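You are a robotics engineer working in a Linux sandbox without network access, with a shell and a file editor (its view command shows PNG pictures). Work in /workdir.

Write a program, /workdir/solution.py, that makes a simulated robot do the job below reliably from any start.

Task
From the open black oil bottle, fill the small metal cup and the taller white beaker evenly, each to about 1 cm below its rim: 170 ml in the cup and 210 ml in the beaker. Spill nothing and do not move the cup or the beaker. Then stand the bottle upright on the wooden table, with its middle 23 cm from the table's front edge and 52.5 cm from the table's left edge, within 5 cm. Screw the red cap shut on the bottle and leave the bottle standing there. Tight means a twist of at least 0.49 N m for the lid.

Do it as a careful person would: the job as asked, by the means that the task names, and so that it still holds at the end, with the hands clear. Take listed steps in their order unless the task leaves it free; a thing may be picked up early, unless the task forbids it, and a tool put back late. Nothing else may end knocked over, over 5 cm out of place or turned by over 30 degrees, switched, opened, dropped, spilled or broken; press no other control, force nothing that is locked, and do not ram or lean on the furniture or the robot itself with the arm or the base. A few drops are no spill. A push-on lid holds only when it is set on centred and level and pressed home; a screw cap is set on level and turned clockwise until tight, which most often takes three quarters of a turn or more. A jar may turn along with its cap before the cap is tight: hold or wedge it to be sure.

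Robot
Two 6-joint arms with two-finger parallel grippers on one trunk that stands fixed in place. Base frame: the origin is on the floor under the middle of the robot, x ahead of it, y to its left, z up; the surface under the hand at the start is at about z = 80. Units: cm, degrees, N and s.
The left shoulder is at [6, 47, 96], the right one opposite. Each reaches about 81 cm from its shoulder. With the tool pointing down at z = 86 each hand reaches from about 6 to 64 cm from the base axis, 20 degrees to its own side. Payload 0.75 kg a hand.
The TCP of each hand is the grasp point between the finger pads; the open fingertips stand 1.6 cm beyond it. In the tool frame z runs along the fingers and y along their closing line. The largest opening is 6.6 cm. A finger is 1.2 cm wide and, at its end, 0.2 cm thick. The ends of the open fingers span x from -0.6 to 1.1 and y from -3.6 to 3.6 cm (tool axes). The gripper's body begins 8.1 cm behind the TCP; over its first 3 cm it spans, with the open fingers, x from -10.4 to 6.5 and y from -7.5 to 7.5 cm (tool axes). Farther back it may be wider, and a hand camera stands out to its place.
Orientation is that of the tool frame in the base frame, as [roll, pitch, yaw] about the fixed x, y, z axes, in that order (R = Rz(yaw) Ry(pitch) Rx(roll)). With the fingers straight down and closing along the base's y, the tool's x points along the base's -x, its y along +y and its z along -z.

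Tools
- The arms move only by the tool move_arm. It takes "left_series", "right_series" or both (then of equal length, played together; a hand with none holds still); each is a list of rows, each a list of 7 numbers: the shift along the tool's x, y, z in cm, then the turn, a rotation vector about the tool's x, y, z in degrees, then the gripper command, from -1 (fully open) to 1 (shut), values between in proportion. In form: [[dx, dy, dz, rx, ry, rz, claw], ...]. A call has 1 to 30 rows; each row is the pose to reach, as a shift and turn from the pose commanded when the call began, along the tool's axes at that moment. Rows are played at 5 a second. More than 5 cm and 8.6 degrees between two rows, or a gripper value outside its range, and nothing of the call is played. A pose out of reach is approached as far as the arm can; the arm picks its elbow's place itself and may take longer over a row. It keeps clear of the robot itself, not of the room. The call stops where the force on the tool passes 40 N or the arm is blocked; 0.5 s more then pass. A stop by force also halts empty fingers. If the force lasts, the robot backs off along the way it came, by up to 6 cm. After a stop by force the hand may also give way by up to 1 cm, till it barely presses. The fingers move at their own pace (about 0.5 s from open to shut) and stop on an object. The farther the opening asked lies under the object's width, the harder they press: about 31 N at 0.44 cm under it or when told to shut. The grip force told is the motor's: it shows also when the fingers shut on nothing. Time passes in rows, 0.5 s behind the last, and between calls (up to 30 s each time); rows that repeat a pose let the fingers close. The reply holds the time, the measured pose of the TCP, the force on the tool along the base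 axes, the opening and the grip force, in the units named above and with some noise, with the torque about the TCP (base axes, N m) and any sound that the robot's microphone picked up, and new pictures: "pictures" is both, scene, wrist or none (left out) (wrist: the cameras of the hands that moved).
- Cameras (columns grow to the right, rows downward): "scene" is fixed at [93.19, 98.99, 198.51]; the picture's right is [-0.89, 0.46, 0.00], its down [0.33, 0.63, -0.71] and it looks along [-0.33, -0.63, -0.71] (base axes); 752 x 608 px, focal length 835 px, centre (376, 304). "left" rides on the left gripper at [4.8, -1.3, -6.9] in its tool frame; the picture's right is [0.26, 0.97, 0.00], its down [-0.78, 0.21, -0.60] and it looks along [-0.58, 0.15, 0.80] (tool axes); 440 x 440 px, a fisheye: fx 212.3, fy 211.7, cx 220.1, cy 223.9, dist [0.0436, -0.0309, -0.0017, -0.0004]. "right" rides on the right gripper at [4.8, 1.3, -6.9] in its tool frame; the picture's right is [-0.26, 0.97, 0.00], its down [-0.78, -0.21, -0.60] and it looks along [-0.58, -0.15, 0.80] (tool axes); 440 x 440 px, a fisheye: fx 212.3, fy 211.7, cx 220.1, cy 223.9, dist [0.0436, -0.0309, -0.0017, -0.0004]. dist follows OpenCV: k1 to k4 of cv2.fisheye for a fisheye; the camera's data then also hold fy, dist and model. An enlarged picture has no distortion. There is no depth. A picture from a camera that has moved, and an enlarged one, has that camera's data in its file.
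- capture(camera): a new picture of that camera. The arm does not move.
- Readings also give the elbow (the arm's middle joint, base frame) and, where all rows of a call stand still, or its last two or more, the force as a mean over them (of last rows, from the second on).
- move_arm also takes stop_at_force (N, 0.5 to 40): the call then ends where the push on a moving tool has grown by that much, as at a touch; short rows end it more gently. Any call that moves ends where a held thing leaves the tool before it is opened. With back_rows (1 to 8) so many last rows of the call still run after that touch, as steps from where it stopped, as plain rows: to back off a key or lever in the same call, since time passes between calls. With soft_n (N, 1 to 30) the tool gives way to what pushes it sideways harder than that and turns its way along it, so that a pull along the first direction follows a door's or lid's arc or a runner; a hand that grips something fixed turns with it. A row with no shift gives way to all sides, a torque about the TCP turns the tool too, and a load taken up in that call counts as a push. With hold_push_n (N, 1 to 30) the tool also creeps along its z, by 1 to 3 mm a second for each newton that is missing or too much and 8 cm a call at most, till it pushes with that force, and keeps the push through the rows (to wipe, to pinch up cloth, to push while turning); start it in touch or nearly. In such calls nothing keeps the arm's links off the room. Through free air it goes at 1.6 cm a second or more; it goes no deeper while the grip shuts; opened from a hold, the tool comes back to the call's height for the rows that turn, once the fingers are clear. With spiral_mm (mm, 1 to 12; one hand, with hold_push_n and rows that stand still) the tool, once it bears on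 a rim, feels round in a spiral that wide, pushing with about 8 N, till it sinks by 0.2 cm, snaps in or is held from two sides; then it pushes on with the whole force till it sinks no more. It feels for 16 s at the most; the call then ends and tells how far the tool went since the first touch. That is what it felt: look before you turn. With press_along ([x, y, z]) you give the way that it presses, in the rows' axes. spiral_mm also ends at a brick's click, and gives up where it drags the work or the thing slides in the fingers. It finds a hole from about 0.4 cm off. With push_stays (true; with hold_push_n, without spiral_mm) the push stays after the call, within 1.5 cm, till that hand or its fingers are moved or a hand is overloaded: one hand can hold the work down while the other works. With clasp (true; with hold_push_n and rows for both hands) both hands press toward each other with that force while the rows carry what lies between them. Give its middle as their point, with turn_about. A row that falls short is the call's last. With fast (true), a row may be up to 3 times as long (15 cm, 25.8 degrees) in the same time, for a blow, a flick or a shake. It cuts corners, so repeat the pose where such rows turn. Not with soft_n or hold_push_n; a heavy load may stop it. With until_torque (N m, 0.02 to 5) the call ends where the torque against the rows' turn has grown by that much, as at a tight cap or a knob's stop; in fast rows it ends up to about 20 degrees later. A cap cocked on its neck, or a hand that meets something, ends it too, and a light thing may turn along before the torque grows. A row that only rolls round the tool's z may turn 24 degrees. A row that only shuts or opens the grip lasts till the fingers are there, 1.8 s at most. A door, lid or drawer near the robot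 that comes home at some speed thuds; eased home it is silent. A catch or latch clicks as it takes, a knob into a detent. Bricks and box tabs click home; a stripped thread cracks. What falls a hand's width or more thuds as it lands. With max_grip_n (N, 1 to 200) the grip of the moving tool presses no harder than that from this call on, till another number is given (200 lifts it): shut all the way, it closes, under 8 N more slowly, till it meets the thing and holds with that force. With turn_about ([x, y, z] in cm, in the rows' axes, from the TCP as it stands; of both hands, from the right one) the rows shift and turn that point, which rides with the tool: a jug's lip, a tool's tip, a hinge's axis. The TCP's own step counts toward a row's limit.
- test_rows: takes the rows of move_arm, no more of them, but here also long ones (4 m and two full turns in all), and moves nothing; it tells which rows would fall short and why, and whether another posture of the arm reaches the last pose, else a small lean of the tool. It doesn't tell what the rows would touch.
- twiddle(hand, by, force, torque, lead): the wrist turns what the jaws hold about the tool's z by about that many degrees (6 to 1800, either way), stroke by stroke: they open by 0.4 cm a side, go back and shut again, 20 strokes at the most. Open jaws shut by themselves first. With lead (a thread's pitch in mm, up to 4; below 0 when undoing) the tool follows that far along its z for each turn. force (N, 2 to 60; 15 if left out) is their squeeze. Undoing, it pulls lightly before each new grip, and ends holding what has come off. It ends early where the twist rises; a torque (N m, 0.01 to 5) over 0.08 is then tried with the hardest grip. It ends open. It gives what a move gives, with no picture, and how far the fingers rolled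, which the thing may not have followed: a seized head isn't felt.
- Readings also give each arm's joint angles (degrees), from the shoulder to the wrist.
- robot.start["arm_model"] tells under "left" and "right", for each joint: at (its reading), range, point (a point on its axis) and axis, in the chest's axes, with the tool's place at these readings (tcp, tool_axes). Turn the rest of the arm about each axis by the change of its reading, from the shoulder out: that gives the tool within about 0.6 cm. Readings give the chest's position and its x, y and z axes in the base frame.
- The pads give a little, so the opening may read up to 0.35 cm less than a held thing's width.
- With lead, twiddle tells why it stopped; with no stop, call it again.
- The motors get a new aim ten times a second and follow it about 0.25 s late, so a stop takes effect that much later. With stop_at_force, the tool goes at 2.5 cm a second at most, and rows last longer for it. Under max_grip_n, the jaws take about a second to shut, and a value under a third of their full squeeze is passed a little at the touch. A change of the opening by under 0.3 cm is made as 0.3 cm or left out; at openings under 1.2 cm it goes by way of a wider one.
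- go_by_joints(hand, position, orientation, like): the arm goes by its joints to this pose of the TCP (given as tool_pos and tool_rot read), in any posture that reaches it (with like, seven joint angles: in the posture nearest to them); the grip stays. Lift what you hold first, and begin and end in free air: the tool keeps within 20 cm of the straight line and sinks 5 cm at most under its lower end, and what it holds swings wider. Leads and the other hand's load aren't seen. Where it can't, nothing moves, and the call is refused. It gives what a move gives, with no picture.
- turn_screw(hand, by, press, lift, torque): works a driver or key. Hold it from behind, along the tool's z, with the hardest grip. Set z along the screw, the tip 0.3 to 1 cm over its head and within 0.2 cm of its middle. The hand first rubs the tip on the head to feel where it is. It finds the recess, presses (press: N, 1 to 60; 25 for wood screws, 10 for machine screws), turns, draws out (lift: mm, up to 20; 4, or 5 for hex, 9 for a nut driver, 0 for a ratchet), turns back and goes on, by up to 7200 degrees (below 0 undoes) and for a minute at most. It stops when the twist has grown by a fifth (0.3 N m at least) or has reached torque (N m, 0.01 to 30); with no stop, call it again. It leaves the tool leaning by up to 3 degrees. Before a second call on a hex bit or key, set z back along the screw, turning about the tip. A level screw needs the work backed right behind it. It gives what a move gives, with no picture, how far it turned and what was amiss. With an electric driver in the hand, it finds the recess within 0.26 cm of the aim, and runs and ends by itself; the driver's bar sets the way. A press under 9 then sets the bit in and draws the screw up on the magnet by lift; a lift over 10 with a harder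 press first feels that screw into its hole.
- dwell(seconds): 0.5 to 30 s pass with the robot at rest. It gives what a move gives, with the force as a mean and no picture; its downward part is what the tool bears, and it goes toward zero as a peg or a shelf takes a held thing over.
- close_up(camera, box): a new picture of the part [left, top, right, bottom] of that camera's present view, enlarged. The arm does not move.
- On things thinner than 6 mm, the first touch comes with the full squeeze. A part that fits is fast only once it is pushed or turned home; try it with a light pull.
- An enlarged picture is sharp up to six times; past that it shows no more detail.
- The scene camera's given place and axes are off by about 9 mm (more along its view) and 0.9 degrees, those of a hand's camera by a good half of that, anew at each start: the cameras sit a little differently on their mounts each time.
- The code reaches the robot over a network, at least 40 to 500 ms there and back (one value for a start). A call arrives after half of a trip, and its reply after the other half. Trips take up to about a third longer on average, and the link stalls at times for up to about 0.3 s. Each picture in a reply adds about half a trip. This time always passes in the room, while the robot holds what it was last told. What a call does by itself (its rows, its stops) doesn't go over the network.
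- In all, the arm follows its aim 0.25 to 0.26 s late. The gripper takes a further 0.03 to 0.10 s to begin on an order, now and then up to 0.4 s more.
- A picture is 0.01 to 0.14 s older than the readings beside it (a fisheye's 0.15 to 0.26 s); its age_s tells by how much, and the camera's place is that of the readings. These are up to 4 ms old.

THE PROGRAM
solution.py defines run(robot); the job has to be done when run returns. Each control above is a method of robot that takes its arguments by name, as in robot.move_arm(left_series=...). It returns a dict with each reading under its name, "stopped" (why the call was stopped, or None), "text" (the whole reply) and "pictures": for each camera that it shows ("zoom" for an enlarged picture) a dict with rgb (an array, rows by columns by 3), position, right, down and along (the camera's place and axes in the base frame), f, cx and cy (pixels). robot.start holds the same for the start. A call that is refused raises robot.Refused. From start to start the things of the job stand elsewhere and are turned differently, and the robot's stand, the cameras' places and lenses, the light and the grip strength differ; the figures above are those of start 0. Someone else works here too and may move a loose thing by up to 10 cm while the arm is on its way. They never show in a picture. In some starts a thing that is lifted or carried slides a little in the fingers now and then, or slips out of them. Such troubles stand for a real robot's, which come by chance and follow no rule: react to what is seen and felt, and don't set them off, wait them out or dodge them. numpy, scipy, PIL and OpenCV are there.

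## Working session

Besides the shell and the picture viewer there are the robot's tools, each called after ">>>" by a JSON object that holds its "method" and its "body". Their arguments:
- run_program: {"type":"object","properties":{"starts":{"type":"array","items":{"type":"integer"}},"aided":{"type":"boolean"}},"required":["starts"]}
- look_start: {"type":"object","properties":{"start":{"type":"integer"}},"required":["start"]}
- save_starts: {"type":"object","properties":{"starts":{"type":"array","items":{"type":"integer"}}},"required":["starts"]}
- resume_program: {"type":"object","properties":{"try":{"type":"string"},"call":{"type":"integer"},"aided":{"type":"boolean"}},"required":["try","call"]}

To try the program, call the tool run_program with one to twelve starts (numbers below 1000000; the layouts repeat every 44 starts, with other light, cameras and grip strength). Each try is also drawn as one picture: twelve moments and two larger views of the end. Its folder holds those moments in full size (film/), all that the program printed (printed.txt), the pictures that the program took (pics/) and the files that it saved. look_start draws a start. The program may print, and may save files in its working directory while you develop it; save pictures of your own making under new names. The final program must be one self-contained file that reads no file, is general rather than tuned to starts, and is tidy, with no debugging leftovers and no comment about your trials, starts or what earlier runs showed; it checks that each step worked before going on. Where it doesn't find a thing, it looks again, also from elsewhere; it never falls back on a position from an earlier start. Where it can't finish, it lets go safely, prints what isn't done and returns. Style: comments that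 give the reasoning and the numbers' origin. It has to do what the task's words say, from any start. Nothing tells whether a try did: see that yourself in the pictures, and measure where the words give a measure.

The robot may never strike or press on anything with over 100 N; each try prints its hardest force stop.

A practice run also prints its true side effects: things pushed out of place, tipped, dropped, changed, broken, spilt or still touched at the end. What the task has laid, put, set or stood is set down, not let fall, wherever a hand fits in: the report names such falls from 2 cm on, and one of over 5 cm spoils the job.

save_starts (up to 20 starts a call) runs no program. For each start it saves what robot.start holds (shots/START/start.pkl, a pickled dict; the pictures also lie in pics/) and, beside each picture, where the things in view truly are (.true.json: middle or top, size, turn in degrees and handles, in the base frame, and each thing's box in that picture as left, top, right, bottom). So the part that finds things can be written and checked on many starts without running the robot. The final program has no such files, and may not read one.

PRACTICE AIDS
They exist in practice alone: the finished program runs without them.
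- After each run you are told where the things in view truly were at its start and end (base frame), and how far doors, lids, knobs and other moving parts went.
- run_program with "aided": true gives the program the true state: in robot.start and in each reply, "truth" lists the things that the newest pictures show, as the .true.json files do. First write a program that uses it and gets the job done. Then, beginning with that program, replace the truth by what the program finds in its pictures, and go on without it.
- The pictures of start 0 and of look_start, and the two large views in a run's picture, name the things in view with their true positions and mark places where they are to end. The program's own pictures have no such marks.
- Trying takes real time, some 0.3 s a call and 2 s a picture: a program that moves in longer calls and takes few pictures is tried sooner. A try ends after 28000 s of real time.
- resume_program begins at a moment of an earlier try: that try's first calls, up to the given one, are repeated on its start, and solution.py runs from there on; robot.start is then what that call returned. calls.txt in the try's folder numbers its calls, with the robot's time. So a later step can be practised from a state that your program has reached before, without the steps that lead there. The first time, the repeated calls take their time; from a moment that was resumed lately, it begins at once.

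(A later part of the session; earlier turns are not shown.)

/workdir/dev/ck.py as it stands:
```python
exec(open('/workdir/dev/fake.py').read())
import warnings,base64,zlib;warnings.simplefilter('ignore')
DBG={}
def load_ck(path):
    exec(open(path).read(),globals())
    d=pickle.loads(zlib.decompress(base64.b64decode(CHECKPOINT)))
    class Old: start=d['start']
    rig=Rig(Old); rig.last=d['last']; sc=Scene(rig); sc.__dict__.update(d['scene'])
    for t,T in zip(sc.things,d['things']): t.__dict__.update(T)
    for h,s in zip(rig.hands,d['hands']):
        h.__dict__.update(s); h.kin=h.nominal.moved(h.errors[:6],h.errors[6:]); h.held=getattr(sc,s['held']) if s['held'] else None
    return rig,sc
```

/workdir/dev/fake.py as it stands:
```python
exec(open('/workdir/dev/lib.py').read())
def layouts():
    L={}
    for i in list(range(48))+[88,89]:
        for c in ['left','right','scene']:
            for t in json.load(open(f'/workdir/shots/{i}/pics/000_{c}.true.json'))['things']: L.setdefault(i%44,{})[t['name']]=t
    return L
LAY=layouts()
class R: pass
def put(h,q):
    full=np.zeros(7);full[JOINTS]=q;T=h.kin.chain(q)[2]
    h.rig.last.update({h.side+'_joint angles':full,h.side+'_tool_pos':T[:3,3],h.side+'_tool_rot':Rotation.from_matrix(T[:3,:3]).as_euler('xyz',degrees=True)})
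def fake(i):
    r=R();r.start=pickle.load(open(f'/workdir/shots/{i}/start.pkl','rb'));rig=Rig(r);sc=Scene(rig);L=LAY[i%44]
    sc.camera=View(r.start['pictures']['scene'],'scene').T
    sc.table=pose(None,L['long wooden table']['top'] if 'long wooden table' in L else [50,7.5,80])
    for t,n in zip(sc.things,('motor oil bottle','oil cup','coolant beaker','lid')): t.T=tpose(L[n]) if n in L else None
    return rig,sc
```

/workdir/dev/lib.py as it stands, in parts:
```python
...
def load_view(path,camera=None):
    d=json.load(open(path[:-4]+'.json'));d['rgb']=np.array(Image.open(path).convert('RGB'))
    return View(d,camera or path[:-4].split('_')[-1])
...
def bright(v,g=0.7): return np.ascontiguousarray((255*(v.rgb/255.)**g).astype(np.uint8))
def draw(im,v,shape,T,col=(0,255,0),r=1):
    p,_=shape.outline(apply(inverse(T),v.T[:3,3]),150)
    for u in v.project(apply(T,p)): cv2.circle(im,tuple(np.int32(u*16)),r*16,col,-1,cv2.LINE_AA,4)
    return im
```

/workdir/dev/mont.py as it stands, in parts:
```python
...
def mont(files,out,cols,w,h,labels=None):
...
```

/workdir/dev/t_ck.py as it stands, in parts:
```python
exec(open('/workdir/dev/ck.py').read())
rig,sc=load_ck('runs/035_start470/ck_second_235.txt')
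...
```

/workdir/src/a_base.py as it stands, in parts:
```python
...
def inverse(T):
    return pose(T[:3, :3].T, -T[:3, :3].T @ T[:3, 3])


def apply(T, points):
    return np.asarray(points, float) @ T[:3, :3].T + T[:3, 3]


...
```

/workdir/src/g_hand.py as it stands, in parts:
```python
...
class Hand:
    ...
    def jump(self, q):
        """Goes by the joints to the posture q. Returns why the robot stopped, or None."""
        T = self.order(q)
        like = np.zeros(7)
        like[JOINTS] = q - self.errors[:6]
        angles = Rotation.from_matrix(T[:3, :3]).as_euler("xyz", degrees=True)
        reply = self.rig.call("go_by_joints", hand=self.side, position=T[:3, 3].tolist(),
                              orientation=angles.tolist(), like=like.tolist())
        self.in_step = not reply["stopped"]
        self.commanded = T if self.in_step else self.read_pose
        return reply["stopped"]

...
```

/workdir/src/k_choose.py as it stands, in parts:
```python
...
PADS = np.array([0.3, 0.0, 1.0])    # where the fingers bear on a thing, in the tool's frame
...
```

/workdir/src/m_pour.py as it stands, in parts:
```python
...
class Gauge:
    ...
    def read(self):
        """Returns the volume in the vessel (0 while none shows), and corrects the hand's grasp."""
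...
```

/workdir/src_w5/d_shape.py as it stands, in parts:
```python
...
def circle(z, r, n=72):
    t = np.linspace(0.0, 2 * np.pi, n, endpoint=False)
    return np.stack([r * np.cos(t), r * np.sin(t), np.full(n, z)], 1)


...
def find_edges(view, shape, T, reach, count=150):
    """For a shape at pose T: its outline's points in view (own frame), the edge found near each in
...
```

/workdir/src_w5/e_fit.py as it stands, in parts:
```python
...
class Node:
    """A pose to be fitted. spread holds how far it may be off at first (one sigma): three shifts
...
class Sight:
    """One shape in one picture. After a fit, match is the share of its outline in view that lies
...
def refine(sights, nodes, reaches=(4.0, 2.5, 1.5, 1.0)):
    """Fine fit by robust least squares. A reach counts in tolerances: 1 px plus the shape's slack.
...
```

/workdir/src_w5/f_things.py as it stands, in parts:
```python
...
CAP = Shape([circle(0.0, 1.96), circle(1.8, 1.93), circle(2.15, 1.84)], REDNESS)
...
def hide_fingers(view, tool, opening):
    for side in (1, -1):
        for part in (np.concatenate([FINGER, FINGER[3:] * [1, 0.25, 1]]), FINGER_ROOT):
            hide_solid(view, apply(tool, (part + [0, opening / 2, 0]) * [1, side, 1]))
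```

```bash
cd /workdir && cat > dev/t_cap.py <<'E'
exec(open('/workdir/dev/ck.py').read())
import os
ims=[];labs=[]
for d in sys.argv[1:]:
    rig,sc=load_ck(glob.glob(d+'/ck_stood*')[0]); hand=rig.left
    zs=sorted(glob.glob(d+'/pics/*_zoom.png'))
    zs=[z for z in zs if np.linalg.norm(np.array(json.load(open(z[:-3]+'json'))['position'])[2]-112)<12 and int(os.path.basename(z)[:3])>0]
    z=zs[-1]
    v=load_view(z,'left'); n=int(os.path.basename(z)[:3])
    whole=load_view(z.replace(f'{n:03d}_zoom',f'{n-1:03d}_left'),'left')
    tool=whole.given@inverse(hand.mount)   # any frame will do
    v.T=v.given
    hide_fingers(v,tool,3.8)
    node = Node(tool @ hand.taken, (0.7, 0.05, 0.7, 0, 5.0, 0), apply(inverse(hand.taken), PADS), tool[:3, :3])
    im=bright(v); draw(im,v,CAP,node.T,(0,255,255),1)
    s=Sight(v,Node(v.T),CAP,node,0.03); refine([s],[node]); refine([s],[node])
    draw(im,v,CAP,node.T,(0,255,0),1)
    p,e,nn,_=find_edges(v,CAP,node.T,8)
    for u in e[np.isfinite(e[:,0])]: cv2.circle(im,tuple(np.int32(u)),1,(255,255,0),-1)
    ims.append(im);labs.append(f'{d[-9:]} {s.match:.2f} {(node.x*node.spread)[[0,2,4]].round(1)}')
mont(ims,'m.png',3,520,520,labs)
E
python3 dev/t_cap.py runs/036_start{465,441,453,447,470} runs/035_start452
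```

```text
(no output)
```

View /workdir/m.png

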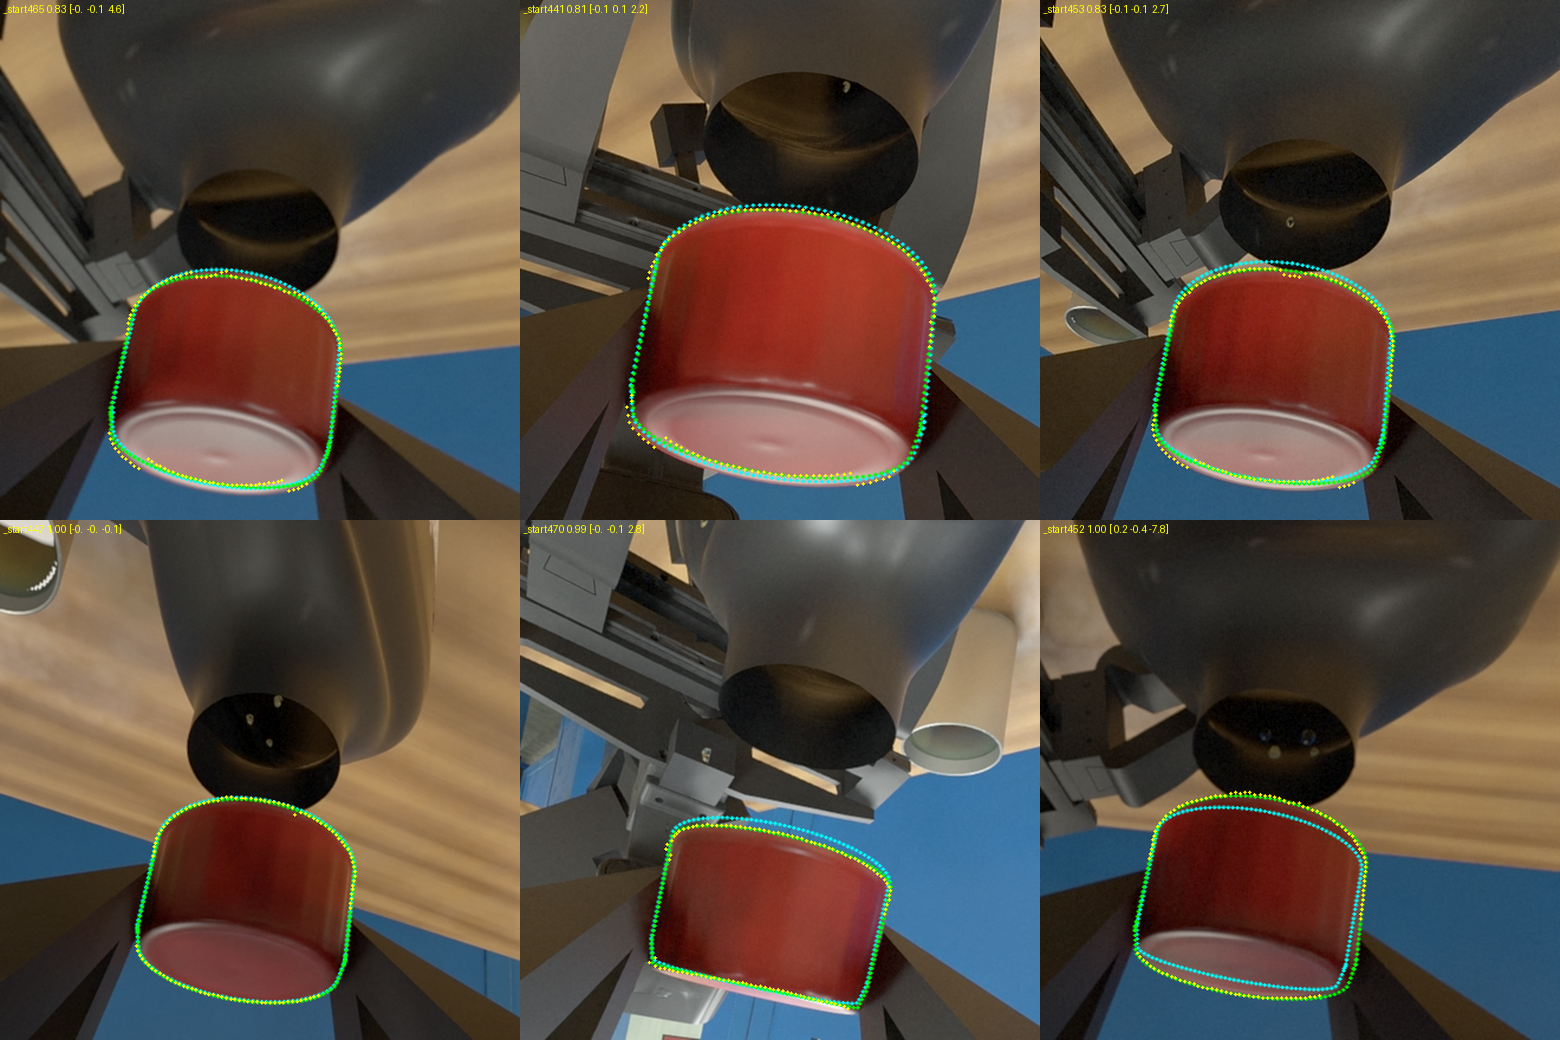

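```bash
cd /workdir && wc -l src/*.py && cat build.sh && cat src/n_cap.py
```

```text
   116 src/a_base.py
   132 src/b_arm.py
    66 src/c_view.py
   162 src/d_shape.py
   153 src/e_fit.py
    77 src/f_things.py
   258 src/g_hand.py
   145 src/h_find.py
   205 src/i_scene.py
   138 src/j_plan.py
   278 src/k_choose.py
   308 src/l_work.py
   191 src/m_pour.py
   203 src/n_cap.py
    57 src/z_run.py
  2489 total
#!/bin/bash
# usage: build.sh main.py [modules...]  -> solution.py
cd /workdir
cat src/[a-y]_*.py "$@" > solution.py
python3 -m py_compile solution.py && wc -l solution.py
# ---------------------------------------------------------------------------------------------
# Standing the bottle and screwing the cap on
# ---------------------------------------------------------------------------------------------

def fetch_cap(scene):
    """Gets the cap into the left hand, at a pitch with which it can then be screwed on."""
    rig, cap = scene.rig, scene.cap
    check_hold(rig.left)
    if rig.left.held:
        return
    locate(scene, [cap])
    ways = {pitch: reachable(scene, rig.left, cap, cap.T, cap_grasps(pitch), NOBODY)
            for pitch in CAP_PITCHES}
    pitches = sorted((p for p in CAP_PITCHES if ways[p]), key=lambda p: ways[p][0][0] < 0.3)
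    if rig.right.touching:      # the bottle stands already
        pitches = [p for p in pitches if len(best_stroke(scene, scene.neck, p, rig.right.balls())) > 4]
    else:
        pitches = [stand.pitch for _, stand in stands(scene, rig.right.grasp, pitches)]
    if not pitches:
        raise Unfinished("the left hand can't both take the cap and screw it on")
    ways = reachable(scene, rig.left, cap, cap.T, cap_grasps(pitches[0]))
    if not ways or ways[0][0] < 0.3 and not rig.right.touching:
        park(scene, rig.right)
        ways = reachable(scene, rig.left, cap, cap.T, cap_grasps(pitches[0]))
    log('cap', pitches[0], [round(w[0], 2) for w in ways[:4]])  #DBG
    take(scene, rig.left, cap, ways[:6])


def cap_pitch(hand):
    return angle_between(inverse(hand.grasp)[:3, 2], UP) - 90.0


def stand_bottle(scene):
    """Stands the bottle at its goal, with the right hand keeping hold of it. The cap is picked up
    before, while nothing stands in the left hand's way."""
    rig, hand, bottle = scene.rig, scene.rig.right, scene.bottle
    hold_bottle(scene, [])
    fetch_cap(scene)
    park(scene, rig.left)
    options = [stand for _, stand in stands(scene, hand.grasp, [cap_pitch(rig.left)])[:6]]
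    if not options:
        raise Unfinished("there is no way to stand the bottle and reach its neck")
    stand = options[travel(scene, hand, [stand.path[0] for stand in options])]
    log('stand', (stand.T[:3, 3] - scene.goal).round(1), azimuth(stand.T[:3, 0]))  #DBG
    go_along(hand, between(hand.joints, stand.path[1]), speed=8.0)
    watch(scene)
    check_grasp(scene, hand)
    set_down(scene, hand, stand.T)
    # Let go, it stands flat on its bottom; taken again, it stays so.
    hand.grip(SHUT, 4)
    st(hand, 'regrip', bottle)  #DBG
    if abs(hand.opening - BODY_WIDTH) > 0.45:
        release(hand)
        bottle.T = None
        raise Setback("the bottle is not between the fingers")
    hand.held, hand.grasp = bottle, inverse(hand.pose) @ stand.T


def sight_mouth(scene):
    """The middle of the bottle's mouth by the left hand's camera, which in the same picture also
    corrects how the cap lies in the fingers."""
    rig, hand = scene.rig, scene.rig.left
    mouth = pose(None, scene.neck + BOTTLE.height * UP)
    whole = scene.view(hand)
    points = np.concatenate([scene.cap.corners(hand.pose @ hand.grasp), apply(mouth, circle(0.0, 2.6, 8))])
    view = rig.zoom(whole, points, 0.1)
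    hide_fingers(view, hand.pose, hand.opening)
    scene.track(hand, view)
    hide_shape(view, CAP, hand.pose @ hand.grasp, 4)
    node = Node(mouth, (0.6, 0.6, 0.4, 0.5, 0.5, 0))
    seen = Sight(view, Node(view.T), MOUTH, node, 0.01)
    search([seen], [node], 3, (9, 9, 5, 5, 3, 3, 2, 2), 800)
    refine([seen], [node])
    log('mouth', round(seen.match, 2), round(seen.shown, 2), (node.T - mouth)[:3, 3].round(2), 'cap', DBG['track'])  #DBG
    if seen.match < 0.5 or seen.shown < 0.5:
        raise Setback("the left hand doesn't see the bottle's mouth")
    return node.T[:3, 3]


def seat_cap(scene, posture):
    """Sets the cap level on the neck, with the left arm near a posture."""
    hand = scene.rig.left
    start = hand.kin.chain(posture)[2]

    def level_cap(point):
        """The hand's pose with the cap level and the middle of its lower edge at a point."""
        tool = inverse(hand.grasp)
        return pose(rot_z(azimuth(start[:3, 2]) - azimuth(tool[:3, 2])), point) @ tool

    above = hand.kin.follow(posture, line(start, level_cap(scene.neck + (NECK_TOP + 2.5) * UP)))
    travel(scene, hand, above[-1:] if above else [])
    scene.fix(hand)
    # The cap drops on from 0.15 cm off at most. If it misses twice, the places around are tried.
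    for miss in [np.zeros(3)] * 2 + [0.2 * heading(a) for a in (0, 120, 240, 60, 180, 300)]:
        check_hold(hand)
        for _ in range(3):
            rim = level_cap(sight_mouth(scene) + miss + (NECK_TOP - BOTTLE.height) * UP)
            over, close = shifted(rim, 1.3 * UP), shifted(rim, 0.35 * UP)
            d, a = gap(hand.pose, over)
            hand.settle(over, 0.1)
            if d < 1.0 and a < 3.0:
                break
        for height in (0.95, 0.65):     # short steps in free air teach the joints' friction on the way down
            hand.move(shifted(rim, height * UP), speed=2.0)
        hand.settle(close, 0.06, 5)
        st(hand, f'close {(hand.pose - close)[:3, 3].round(2)}', scene.cap)  #DBG
        sunk = hand.lower(close, 2.4, 0.6)
        st(hand, f'sunk {sunk:.2f} {(hand.pose - close)[:2, 3].round(2)}', scene.cap)  #DBG
        if sunk > 0.35 + 0.65 * (NECK_TOP - SEATED):
            return
        hand.move(over, speed=3.0)
        hand.touching = False
    raise Setback("the cap doesn't go onto the neck")


def screw_cap(scene, begin, span, fresh):
    """Turns the cap clockwise until it is tight, in strokes of span degrees; the hand is begin degrees
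    into the first. fresh tells that the cap was only just set on.

    The joints' friction makes the turning arm feel too much twist and the holding arm too little, so
    their mean is taken. It stays under 0.3 N m while the cap runs free and then grows by 0.03 a degree,
    up to the 0.6 to 0.9 at which the fingers slip: 40 degrees at over 0.45 are well past the 0.49 asked."""
    hand, holder = scene.rig.left, scene.rig.right
    total, strained, at_rest = 0.0, 0.0, []
    axis, seated = (hand.pose @ hand.grasp)[:3, 3], hand.pose
    start, low = turned(seated, begin * UP, axis), 0.0

    def turn(a, b, down, spin):
        angles = np.linspace(a, b, 2 + int(abs(b - a) / 2.5))[1:]
        poses = [shifted(turned(start, -angle * UP, axis), -down * UP) for angle in angles]
        path = hand.kin.follow(hand.joints, poses)
        return hand.drive(path, spin=spin) if path else "out of reach"

    while total < 900.0:
        at_rest.append(holder.reading("torque")[2])
        steps = np.linspace(begin, span, 1 + math.ceil((span - begin) / 15.0))
        for a, b in zip(steps, steps[1:]):
            stopped = turn(a, b, low + 0.7, 20.0)       # 0.7 cm press the cap down with some 4 N
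            total += b - a
            twist = (np.median(at_rest) - holder.reading("torque")[2] + hand.reading("torque")[2]) / 2
            if twist > 0.45:
                strained += b - a
            elif twist < 0.25:
                at_rest.append(holder.reading("torque")[2])
                strained = max(0.0, strained - (b - a)) if a else strained
            DBG.setdefault('tw', []).append(f'{total:.0f}:{twist:.2f}({holder.reading("torque")[2]}/{hand.reading("torque")[2]}/{hand.opening})')  #DBG
            # On a cap that turns no more, the fingers walk off over its edge.
            slipping = strained >= 25.0 and (stopped or hand.opening < CAP_WIDTH - 0.2)
            if twist > 0.95 or strained >= 40.0 or slipping:
                st(hand, ' '.join(DBG.pop('tw')), scene.cap)  #DBG
                if fresh and not low:       # the thread takes three quarters of a turn
                    turn(b, begin, 0.0, 20.0)
                    hand.move(shifted(seated, 3.0 * UP), speed=3.0)
                    hand.touching = False
                    raise Setback("the cap sits cocked on the neck")
                return
            if stopped:
                break
        st(hand, ' '.join(DBG.pop('tw')), scene.cap)  #DBG
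        # Off the table the fingers can hold the cap 0.3 cm lower, and it sinks 0.4 cm a turn.
        begin, low = 0.0, 0.3 + 0.4 * min(total / 360.0, 1.0)
        hand.grip(-0.8, 2)
        turn(b, 0.0, low, 35.0)
        hand.settle(shifted(start, -low * UP), 0.15, 4)
        if gap(hand.pose, shifted(start, -low * UP))[0] > 0.7:
            raise Setback("the left arm can't follow the cap round")
        hand.grip(SHUT, 3)
        if abs(hand.opening - CAP_WIDTH) > 0.45:
            raise Setback("the cap is not between the fingers")
    raise Setback("the cap turns without getting tight")


def close_bottle(scene):
    """Screws the cap on, whether it lies on the table, is in the hand or sits loose on the neck."""
    hand, cap, right = scene.rig.left, scene.cap, scene.rig.right
    holder = body_balls(right.kin, right.joints, BODY_WIDTH)
    check_hold(hand)
    if not hand.held:
        locate(scene, [cap])
    if fresh := hand.held or not scene.capped:
        fetch_cap(scene)
    strokes = {pitch: best_stroke(scene, scene.neck, pitch, holder)
               for pitch in ([cap_pitch(hand)] if fresh else CAP_PITCHES)}
    pitch, stroke = max(strokes.items(), key=lambda item: len(item[1]))
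    log('stroke', len(stroke), pitch)  #DBG
    if len(stroke) < 4:
        raise Unfinished("the left hand has no room to turn the cap")
    # The hand comes in where the elbow is well bent, since a stretched arm moves coarsely.
    first = int(np.argmax([min(q[2], BENT_ELBOW + 20.0) for q in stroke[:-3]]))
    try:
        if fresh:
            seat_cap(scene, stroke[first])
        else:
            grasp = Grasp(azimuth(hand.kin.chain(stroke[first])[2][:3, 2]), pitch, CAP_HOLD, CAP_WIDTH)
            take(scene, hand, cap, reachable(scene, hand, cap, cap.T, [grasp], holder), lift=False)
            hand.touching = True
        screw_cap(scene, 7.5 * first, 7.5 * (len(stroke) - 1), fresh)
    finally:
        if hand.touching:
            cap.T, scene.cap_tried = pose(None, scene.neck + SEATED * UP), True
            release(hand, 3.0 * hand.pose[:3, 2] - 3.0 * UP)
```

```bash
cd /workdir && cat src/d_shape.py src/e_fit.py src/f_things.py && cat dev/t_cap.py
```

```text
# ---------------------------------------------------------------------------------------------
# Shapes, and how their outlines are found in a picture
# ---------------------------------------------------------------------------------------------

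GREY = np.array([[1, 1, 1]]) / 3.0
COLOUR = np.array([[1 / 3, 1 / 3, 1 / 3], [0.9, 0.0, -0.9]])
WOOD = np.array([[-1.0, 0.0, 1.0]])             # grows from the orange table to anything else
REDNESS = np.array([[-0.55, 1.0, -0.15]])       # grows from the red cap to anything else


def box_ring(z, a, b, r, n=10):
    """Rectangle of half sides a and b with corners of radius r, at height z."""
    t = np.linspace(0.0, np.pi / 2, n)
    quarter = np.stack([a - r + r * np.cos(t), b - r + r * np.sin(t), np.full(n, z)], 1)
    return np.concatenate([quarter, quarter[::-1] * [-1, 1, 1], quarter * [-1, -1, 1],
                           quarter[::-1] * [1, -1, 1]])


def circle(z, r, n=72):
    t = np.linspace(0.0, 2 * np.pi, n, endpoint=False)
    return np.stack([r * np.cos(t), r * np.sin(t), np.full(n, z)], 1)


class Shape:
    """A solid through level rings, origin under its middle. channels are the colour mixes in
    which its edge shows; with one mix only, that must grow from the inside to the outside."""

    def __init__(self, rings, channels, rim=None):
        self.rings, self.channels, self.rim = rings, channels, rim
        self.points = np.concatenate(rings)
        self.low, self.high = self.points.min(0), self.points.max(0)
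        self.middle = (self.low + self.high) / 2
        self.height = self.high[2]
        self.size = np.linalg.norm(self.high - self.low)

    def outline(self, eye, count=150):
        """Points of the outline as seen from eye (own frame) and the outward direction at each."""
        ahead = unit(self.middle - eye)
        side = unit(np.cross(ahead, [0.02, 0.01, 1.0]))
        axes = np.array([side, np.cross(ahead, side), ahead]).T

        def flat(p):
            q = (p - eye) @ axes
            return q[:, :2] / np.maximum(q[:, 2:], 0.3)

        every = flat(self.points)
        corner, scale = every.min(0), 380.0 / np.ptp(every, axis=0).max()
        mask = np.zeros((400, 400), np.uint8)
        points, outward, probes = [], [], []
        spacing = cv2.arcLength(cv2.convexHull(every.astype(np.float32)), True) / count
        for lower, upper in zip(self.rings, self.rings[1:]):
            p = np.concatenate([lower, upper])
            p = p[cv2.convexHull(flat(p).astype(np.float32), returnPoints=False)[:, 0]]
            uv = flat(p)
            cv2.fillConvexPoly(mask, np.int32(((uv - corner) * scale + 10) * 16), 1, shift=4)
            along = np.roll(p, -1, 0) - p
            length = np.linalg.norm(np.roll(uv, -1, 0) - uv, axis=1)
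            ends = np.cumsum(length)
            s = np.arange(spacing / 2, ends[-1], spacing)
            k = np.searchsorted(ends, s)
            on = p[k] + along[k] * (1 - (ends[k] - s) / length[k])[:, None]
            out = unit(np.cross(along[k], on - eye))
            out *= np.sign(((on - p.mean(0)) * out).sum(1))[:, None]
            probe = flat(on) * scale + 2.2 * unit(flat(on + 0.01 * out) - flat(on))
            points.append(on), outward.append(out), probes.append(probe - corner * scale + 10)
        points, outward = np.concatenate(points), np.concatenate(outward)
        u, v = np.clip(np.rint(np.concatenate(probes)).astype(int), 0, 399).T
        free = mask[v, u] == 0
        points, outward = points[free], outward[free]
        if self.rim and eye[2] > self.height + 0.2 * np.linalg.norm(eye[:2]):
            # The inner edge of a rim lies inside the outline but shows as well.
            if self.high[0] - self.rim < 0.15:      # so thin that its outer edge is not told apart
                low = points[:, 2] < self.height - 1e-6
                points, outward = points[low], outward[low]
            ring = circle(self.height, self.rim, count // 2)
            out = unit(np.cross(np.cross(UP, ring), ring - eye))
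            out *= np.sign((out[:, :2] * ring[:, :2]).sum(1))[:, None]
            points, outward = np.concatenate([points, ring]), np.concatenate([outward, out])
        return points, outward


class Segments:
    """Straight edges, each (from, to, a point on its inner side); used like a Shape."""

    def __init__(self, edges, channels):
        self.edges, self.channels = np.array(edges, float), channels
        self.middle = np.zeros(3)

    def visible(self, eye):
        return self.edges

    def outline(self, eye, count=150):
        edges = self.visible(eye)
        lengths = np.linalg.norm(edges[:, 1] - edges[:, 0], axis=1)
        points, outward = [], []
        for (a, b, inner), share in zip(edges, lengths / lengths.sum()):
            on = a + np.linspace(0.06, 0.94, max(5, round(count * share)))[:, None] * (b - a)
            out = unit(np.cross(b - a, on - eye))
            points.append(on), outward.append(out * np.sign(((on - inner) * out).sum(1))[:, None])
        return np.concatenate(points), np.concatenate(outward)


class Slab(Segments):
    """A table top, origin in the middle of its upper face."""

    def __init__(self, depth, width, thickness, channels):
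        self.half, self.thickness = np.array([depth, width]) / 2, thickness
        c = [np.array([x * depth / 2, y * width / 2, 0.0]) for x, y in ((1, 1), (-1, 1), (-1, -1), (1, -1))]
        super().__init__([(c[i], c[(i + 1) % 4], np.zeros(3)) for i in range(4)], channels)

    def visible(self, eye):
        # Where the eye is beyond a side, that side shows, and the outline is its lower edge.
        edges = self.edges.copy()
        for edge in edges:
            middle = (edge[0] + edge[1]) / 2
            if (eye - middle) @ middle > 0:
                edge[:2, 2] = -self.thickness
        return edges


def sample(image, uv):
    uv = uv.astype(np.float32)
    flat = uv.reshape(-1, uv.shape[-2], 2)
    out = cv2.remap(image, flat[..., 0], flat[..., 1], cv2.INTER_LINEAR, borderMode=cv2.BORDER_REPLICATE)
    return out.reshape(uv.shape[:-1] + image.shape[2:])


def edge_profiles(view, uv, normal, reach, channels, blur=1.0):
    """Edge strength at whole pixel steps from -reach to reach along each normal."""
    pad = int(3 * blur) + 1
    steps = np.arange(-reach - pad, reach + pad + 1.0)
    across = np.stack([-normal[:, 1], normal[:, 0]], 1)
    grid = uv[:, None] + steps[None, :, None] * normal[:, None]
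    strip = sum(sample(view.pixels, grid + k * blur * across[:, None]) for k in (-2, -1, 0, 1, 2)) / 5
    slope = ndimage.gaussian_filter1d(strip @ channels.T, blur, axis=1, order=1)[:, pad:-pad]
    strength = np.maximum(slope[..., 0], 0) if len(channels) == 1 else np.linalg.norm(slope, axis=2)
    return strength * blur * view.usable(grid[:, pad:-pad])


def find_edges(view, shape, T, reach, count=150):
    """For a shape at pose T: its outline's points in view (own frame), the edge found near each in
    the picture (NaN for none), the outline's normal there, and the share of it that is in view."""
    points, outward = shape.outline(apply(inverse(T), view.T[:3, 3]), count)
    uv = view.project(apply(T, points))
    normal = unit(view.project(apply(T, points + 0.01 * outward)) - uv)
    seen = view.usable(uv)
    if seen.sum() < 8:
        return points[:0], uv[:0], normal[:0], 0.0
    points, uv, normal = points[seen], uv[seen], normal[seen]
    reach = int(math.ceil(reach)) + 1
    strength = edge_profiles(view, uv, normal, reach, shape.channels)
    # Of the local peaks take the strongest, with a leaning toward the expected place.
    inner = strength[:, 1:-1]
    peak = (inner >= strength[:, :-2]) & (inner > strength[:, 2:]) & (inner > view.grain)
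    offsets = np.arange(-reach + 1.0, reach)
    k = np.argmax(peak * np.sqrt(inner) * np.exp(-0.7 * (offsets / reach) ** 2), 1)
    rows = np.arange(len(k))
    a, b, c = (strength[rows, k + i] for i in range(3))
    shift = offsets[k] + 0.5 * (a - c) / np.minimum(a - 2 * b + c, -1e-6)
    return points, uv + np.where(peak[rows, k], shift, np.nan)[:, None] * normal, normal, seen.mean()


# ---------------------------------------------------------------------------------------------
# Fitting poses of cameras and things to the edges in pictures
# ---------------------------------------------------------------------------------------------

class Node:
    """A pose to be fitted. spread holds how far it may be off at first (one sigma): three shifts
    and three turns about the pivot, along axes (the base's by default). Zero keeps it fixed."""

    def __init__(self, T, spread=(0.0,) * 6, pivot=(0.0, 0.0, 0.0), axes=None):
        self.prior, self.spread = T.copy(), np.array(spread, float)
        self.pivot = apply(T, pivot)
        self.axes = np.eye(3) if axes is None else axes
        self.x = np.zeros(6)            # the offset from the prior, in sigmas

    @property
    def T(self):
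        d = self.x * self.spread
        return shifted(turned(self.prior, self.axes @ d[3:], self.pivot), self.axes @ d[:3])

    def motion(self, points):
        """How base-frame points that ride on this pose move with x: (points, 3, 6)."""
        arm = points - self.pivot - self.axes @ (self.x * self.spread)[:3]
        turn = np.radians(np.cross(self.axes.T[None], arm[:, None])).transpose(0, 2, 1)
        return np.concatenate([np.broadcast_to(self.axes, turn.shape), turn], 2) * self.spread


class Sight:
    """One shape in one picture. After a fit, match is the share of its outline in view that lies
    on an edge, and shown the share that is in view."""

    def __init__(self, view, camera, shape, thing, slack=0.03, count=150):
        self.view, self.camera, self.shape, self.thing = view, camera, shape, thing
        self.slack, self.count = slack, count       # slack: how true the shape is, cm
        self.match = self.shown = 0.0

    def slopes(self, points, nodes):
        """Pixels of the points (own frame), and how they move with the nodes' x."""
        self.view.T = self.camera.T
        world = apply(self.thing.T, points)
        uv = self.view.project(world)
        lens = np.stack([self.view.project(world + 0.01 * e) - uv for e in np.eye(3)], 2) / 0.01
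        J = np.zeros((len(uv), 2, 6 * len(nodes)))
        for i, node in enumerate(nodes):
            sign = (node is self.thing) - (node is self.camera)
            if sign:
                J[:, :, 6 * i:6 * i + 6] = sign * lens @ node.motion(world)
        return uv, J, np.linalg.norm(lens, axis=2).mean(1)

    def outline(self, count):
        self.view.T = self.camera.T
        T = self.thing.T
        points, outward = self.shape.outline(apply(inverse(T), self.view.T[:3, 3]), count)
        uv = self.view.project(apply(T, points))
        return points, unit(self.view.project(apply(T, points + 0.01 * outward)) - uv)


BINS = 16


def edge_maps(view, channels, shrink, spread):
    """For each of 16 edge directions, a map of 0 to 1 of such edges within spread pixels."""
    key = (channels.tobytes(), shrink)
    if key not in view.maps:
        small = cv2.resize(view.pixels, None, fx=1 / shrink, fy=1 / shrink, interpolation=cv2.INTER_AREA)
        small = cv2.GaussianBlur(small, (0, 0), 0.8) @ channels.T.astype(np.float32)
        gy, gx = np.gradient(small, axis=(0, 1))
        total = (gx * gx + gy * gy).sum(2) + 1e-3
        hidden = cv2.resize(view.hidden, small.shape[1::-1], interpolation=cv2.INTER_NEAREST) > 0
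        maps = []
        for a in np.arange(BINS) * 2 * math.pi / BINS:
            g = gx * math.cos(a) + gy * math.sin(a)
            g = (np.maximum(g, 0) ** 2 if len(channels) == 1 else g * g).sum(2)
            m = g / (g + 25.0) * (g / total) ** 2       # half at 5 grey levels a pixel
            m[hidden] = 0.25
            maps.append(m)
        view.maps[key] = {0: np.array(maps)}
    levels = view.maps[key]
    if spread not in levels:
        disc = cv2.getStructuringElement(cv2.MORPH_ELLIPSE, (spread | 1, spread | 1))
        levels[spread] = np.array([cv2.GaussianBlur(cv2.dilate(m, disc), (0, 0), 0.5 * spread)
                                   for m in levels[0]])
    return levels[spread]


def edge_score(view, channels, uv, normal, shrink, spread):
    """Mean of the edge maps at outlines uv (..., points, 2) with those normals."""
    maps = edge_maps(view, channels, shrink, spread)
    k = np.rint(np.arctan2(normal[..., 1], normal[..., 0]) * BINS / (2 * math.pi)).astype(int) % BINS
    u, v = (np.floor((uv[..., i] + 0.5) / shrink).astype(int) for i in (0, 1))
    h, w = maps.shape[1:]
    inside = (u >= 0) & (u < w) & (v >= 0) & (v < h)
    return np.where(inside, maps[k, np.clip(v, 0, h - 1), np.clip(u, 0, w - 1)], 0.25).mean(-1)


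def search(sights, nodes, shrink=1, spreads=(9, 9, 5, 5, 3, 3, 2, 2), tries=1500):
    """Coarse fit: draws poses from the priors and narrows in on those whose outlines meet edges."""
    rng = np.random.default_rng(0)
    free = np.concatenate([n.spread > 0 for n in nodes])
    mean, cov = np.concatenate([n.x for n in nodes]), np.diag(free * 1.3)
    for spread in spreads:
        here = np.concatenate([n.x for n in nodes])
        x = mean + rng.multivariate_normal(np.zeros(len(mean)), cov, tries, method="eigh") * free
        score = -0.002 * (x * x).sum(1)
        for s in sights:
            points, normal = s.outline(s.count // 2)
            uv, J, _ = s.slopes(points, nodes)
            moved = uv + ((x - here) @ J.reshape(-1, len(here)).T).reshape(tries, -1, 2)
            score += edge_score(s.view, s.shape.channels, moved, normal, shrink, spread)
        best = x[np.argsort(-score)[:tries // 25]]
        mean, cov = best[:len(best) // 2].mean(0), 1.5 * np.cov(best.T)
        for i, node in enumerate(nodes):
            node.x = mean[6 * i:6 * i + 6].copy()


def refine(sights, nodes, reaches=(4.0, 2.5, 1.5, 1.0)):
    """Fine fit by robust least squares. A reach counts in tolerances: 1 px plus the shape's slack.
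    Returns the covariance of the nodes' x."""
    for reach in reaches:
        rows, misses, scales, weights = [], [], [], []
        for s in sights:
            s.view.T = s.camera.T
            ppcm = s.view.f[0] / np.linalg.norm(apply(s.thing.T, s.shape.middle) - s.view.T[:3, 3])
            points, edge, normal, s.shown = find_edges(
                s.view, s.shape, s.thing.T, 1.5 * reach * (1.0 + s.slack * ppcm), s.count)
            found = np.isfinite(edge[:, 0])
            s.match = 0.0
            if found.sum() < 6:
                continue
            uv, J, scale = s.slopes(points[found], nodes)
            tolerance = 1.0 + s.slack * scale
            miss = ((edge[found] - uv) * normal[found]).sum(1) / tolerance
            s.match = (np.abs(miss) < 1.0).sum() / len(found)
            rows.append(np.einsum("ni,nij->nj", normal[found], J) / tolerance[:, None])
            misses.append(miss), scales.append(np.full(len(miss), 0.5 * reach))
            # Neighbours on an outline share their errors: it counts as some 25 points of 0.5 tolerance.
            weights.append(np.full(len(miss), 100.0 / s.count))
        here = np.concatenate([n.x for n in nodes])
        H = np.eye(len(here))
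        if not rows:
            break
        J, miss, scale, weight = map(np.concatenate, (rows, misses, scales, weights))
        step = np.zeros(len(here))
        for _ in range(6):
            w = weight / (1 + ((miss - J @ step) / scale) ** 2) ** 2
            H = J.T @ (J * w[:, None]) + np.eye(len(here))
            step = np.linalg.solve(H, J.T @ (w * miss) - here)
        for i, node in enumerate(nodes):
            node.x = node.x + step[6 * i:6 * i + 6]
    for s in sights:
        s.view.T = s.camera.T
    return np.linalg.inv(H)


# ---------------------------------------------------------------------------------------------
# The things of the job. Their measures were taken from enlarged pictures from many sides.
# ---------------------------------------------------------------------------------------------

TABLE_Z = 80.0
TABLE_DEPTH, TABLE_WIDTH = 60.0, 105.0
TABLE = Slab(TABLE_DEPTH - 0.3, TABLE_WIDTH - 0.35, 3.95, WOOD)     # its edges are rounded
CUP = Shape([circle(0.0, 2.78), circle(7.5, 3.28)], COLOUR, rim=3.15)
BEAKER = Shape([circle(0.0, 3.0), circle(9.0, 3.39)], COLOUR, rim=3.19)
CAP = Shape([circle(0.0, 1.96), circle(1.8, 1.93), circle(2.15, 1.84)], REDNESS)
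BOTTLE = Shape([box_ring(*row) for row in (
    (0.0, 5.2, 2.15, 1.4), (0.3, 5.65, 2.65, 2.0), (1.0, 5.83, 2.72, 1.8), (15.0, 5.8, 2.75, 1.95),
    (15.7, 5.5, 2.66, 2.0), (16.4, 4.9, 2.2, 1.35), (17.1, 4.16, 1.95, 1.3), (17.8, 3.4, 2.1, 1.5),
    (18.5, 2.7, 2.25, 1.95), (19.1, 2.1, 2.05, 1.9), (19.6, 1.67, 1.67, 1.67),
    (21.04, 1.67, 1.67, 1.67))], GREY)

MOUTH = Shape([circle(-0.02, 1.66), circle(0.0, 1.66)], GREY)      # the bottle's black opening

FULL_WEIGHT = 0.6       # kg, by the sag of the arm that holds the bottle
OIL_DENSITY = 0.00087   # kg per ml

# The neck ends 1.25 cm above its dark wall: there the cap bears, and there the oil begins to fall.
NECK_TOP = 22.3
SEATED = 20.75          # height of the cap's lower edge on the bottle, before it is turned
BOTTLE_BOXES = np.array([[5.83, 2.75, 15.7], [4.9, 2.4, 17.2], [3.4, 2.2, 19.2], [1.7, 1.7, NECK_TOP]])
BOTTLE_BALLS = np.array(
    [[x, 0, z, 2.85] for x in (-3, 0, 3) for z in (2.9, 5.9, 8.9, 11.9, 14.2)]
    + [[0, 0, 17.0, 2.4], [0, 0, 19.2, 1.8]]
    + [[*p, 0.0] for p in (*circle(NECK_TOP, 1.67, 8), *box_ring(0.0, 5.6, 2.55, 1.8, 2))])
CAP_BALLS = np.array([[*p, 0.0] for p in circle(0.0, 1.96, 8)] + [[0, 0, 1.1, 1.1]])

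# One finger as the hand's camera sees it (tool axes, y from its pad): the two corners of the tip,
# and points far back on the inner and the outer ridge.
FINGER = np.array([[0.86, 0.05, 1.71], [-0.13, 0.0, 1.57], [-2.71, 0.72, -5.64], [2.13, 2.93, -4.68]])
# The bulge of its root, which hides more of the picture.
FINGER_ROOT = np.array([[x, y, z] for x, z in ((1.9, -3.6), (2.8, -4.6), (2.9, -6.0), (2.0, -8.5),
                                                (-2.7, -6.3), (-2.2, -8.5)) for y in (0.7, 3.0)])


def finger_edges(opening):
    edges = []
    for side in (1, -1):
        a, b, c, d = (FINGER + [0, opening / 2, 0]) * [1, side, 1]
        inner = (a + b + c + d) / 4
        edges += [(a, b, inner), (b, c, inner), (a, d, inner)]
    return Segments(edges, GREY)


def hide_solid(view, points, grow=3):
    """Marks what a convex solid (base-frame corners) covers in a picture."""
    i, j = np.triu_indices(len(points), 1)
    t = np.linspace(0.0, 1.0, 7)[:, None, None]
    cloud = (points[i] * (1 - t) + points[j] * t).reshape(-1, 3)
    ahead = unit(cloud - view.T[:3, 3]) @ view.T[:3, 2] > 0.2
    if ahead.sum() > 2:
        hull = cv2.convexHull(np.clip(view.project(cloud[ahead]), -3000, 3000).astype(np.int32))
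        cv2.fillConvexPoly(view.hidden, hull, 1)
        cv2.polylines(view.hidden, [hull], True, 1, 2 * grow + 1)
        view.maps.clear()


def hide_shape(view, shape, T, grow=2):
    for rings in zip(shape.rings, shape.rings[1:]):
        points = apply(T, np.concatenate(rings))
        if (unit(points - view.T[:3, 3]) @ view.T[:3, 2]).max() > 0.3:
            hull = cv2.convexHull(np.clip(view.project(points), -3000, 3000).astype(np.int32))
            cv2.fillConvexPoly(view.hidden, hull, 1)
            cv2.polylines(view.hidden, [hull], True, 1, 2 * grow + 1)
    view.maps.clear()


def hide_fingers(view, tool, opening):
    for side in (1, -1):
        for part in (np.concatenate([FINGER, FINGER[3:] * [1, 0.25, 1]]), FINGER_ROOT):
            hide_solid(view, apply(tool, (part + [0, opening / 2, 0]) * [1, side, 1]))


exec(open('/workdir/dev/ck.py').read())
import os
ims=[];labs=[]
for d in sys.argv[1:]:
    rig,sc=load_ck(glob.glob(d+'/ck_stood*')[0]); hand=rig.left
    zs=sorted(glob.glob(d+'/pics/*_zoom.png'))
    zs=[z for z in zs if np.linalg.norm(np.array(json.load(open(z[:-3]+'json'))['position'])[2]-112)<12 and int(os.path.basename(z)[:3])>0]
    z=zs[-1]
    v=load_view(z,'left'); n=int(os.path.basename(z)[:3])
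    whole=load_view(z.replace(f'{n:03d}_zoom',f'{n-1:03d}_left'),'left')
    tool=whole.given@inverse(hand.mount)   # any frame will do
    v.T=v.given
    hide_fingers(v,tool,3.8)
    node = Node(tool @ hand.taken, (0.7, 0.05, 0.7, 0, 5.0, 0), apply(inverse(hand.taken), PADS), tool[:3, :3])
    im=bright(v); draw(im,v,CAP,node.T,(0,255,255),1)
    s=Sight(v,Node(v.T),CAP,node,0.03); refine([s],[node]); refine([s],[node])
    draw(im,v,CAP,node.T,(0,255,0),1)
    p,e,nn,_=find_edges(v,CAP,node.T,8)
    for u in e[np.isfinite(e[:,0])]: cv2.circle(im,tuple(np.int32(u)),1,(255,255,0),-1)
    ims.append(im);labs.append(f'{d[-9:]} {s.match:.2f} {(node.x*node.spread)[[0,2,4]].round(1)}')
mont(ims,'m.png',3,520,520,labs)
```

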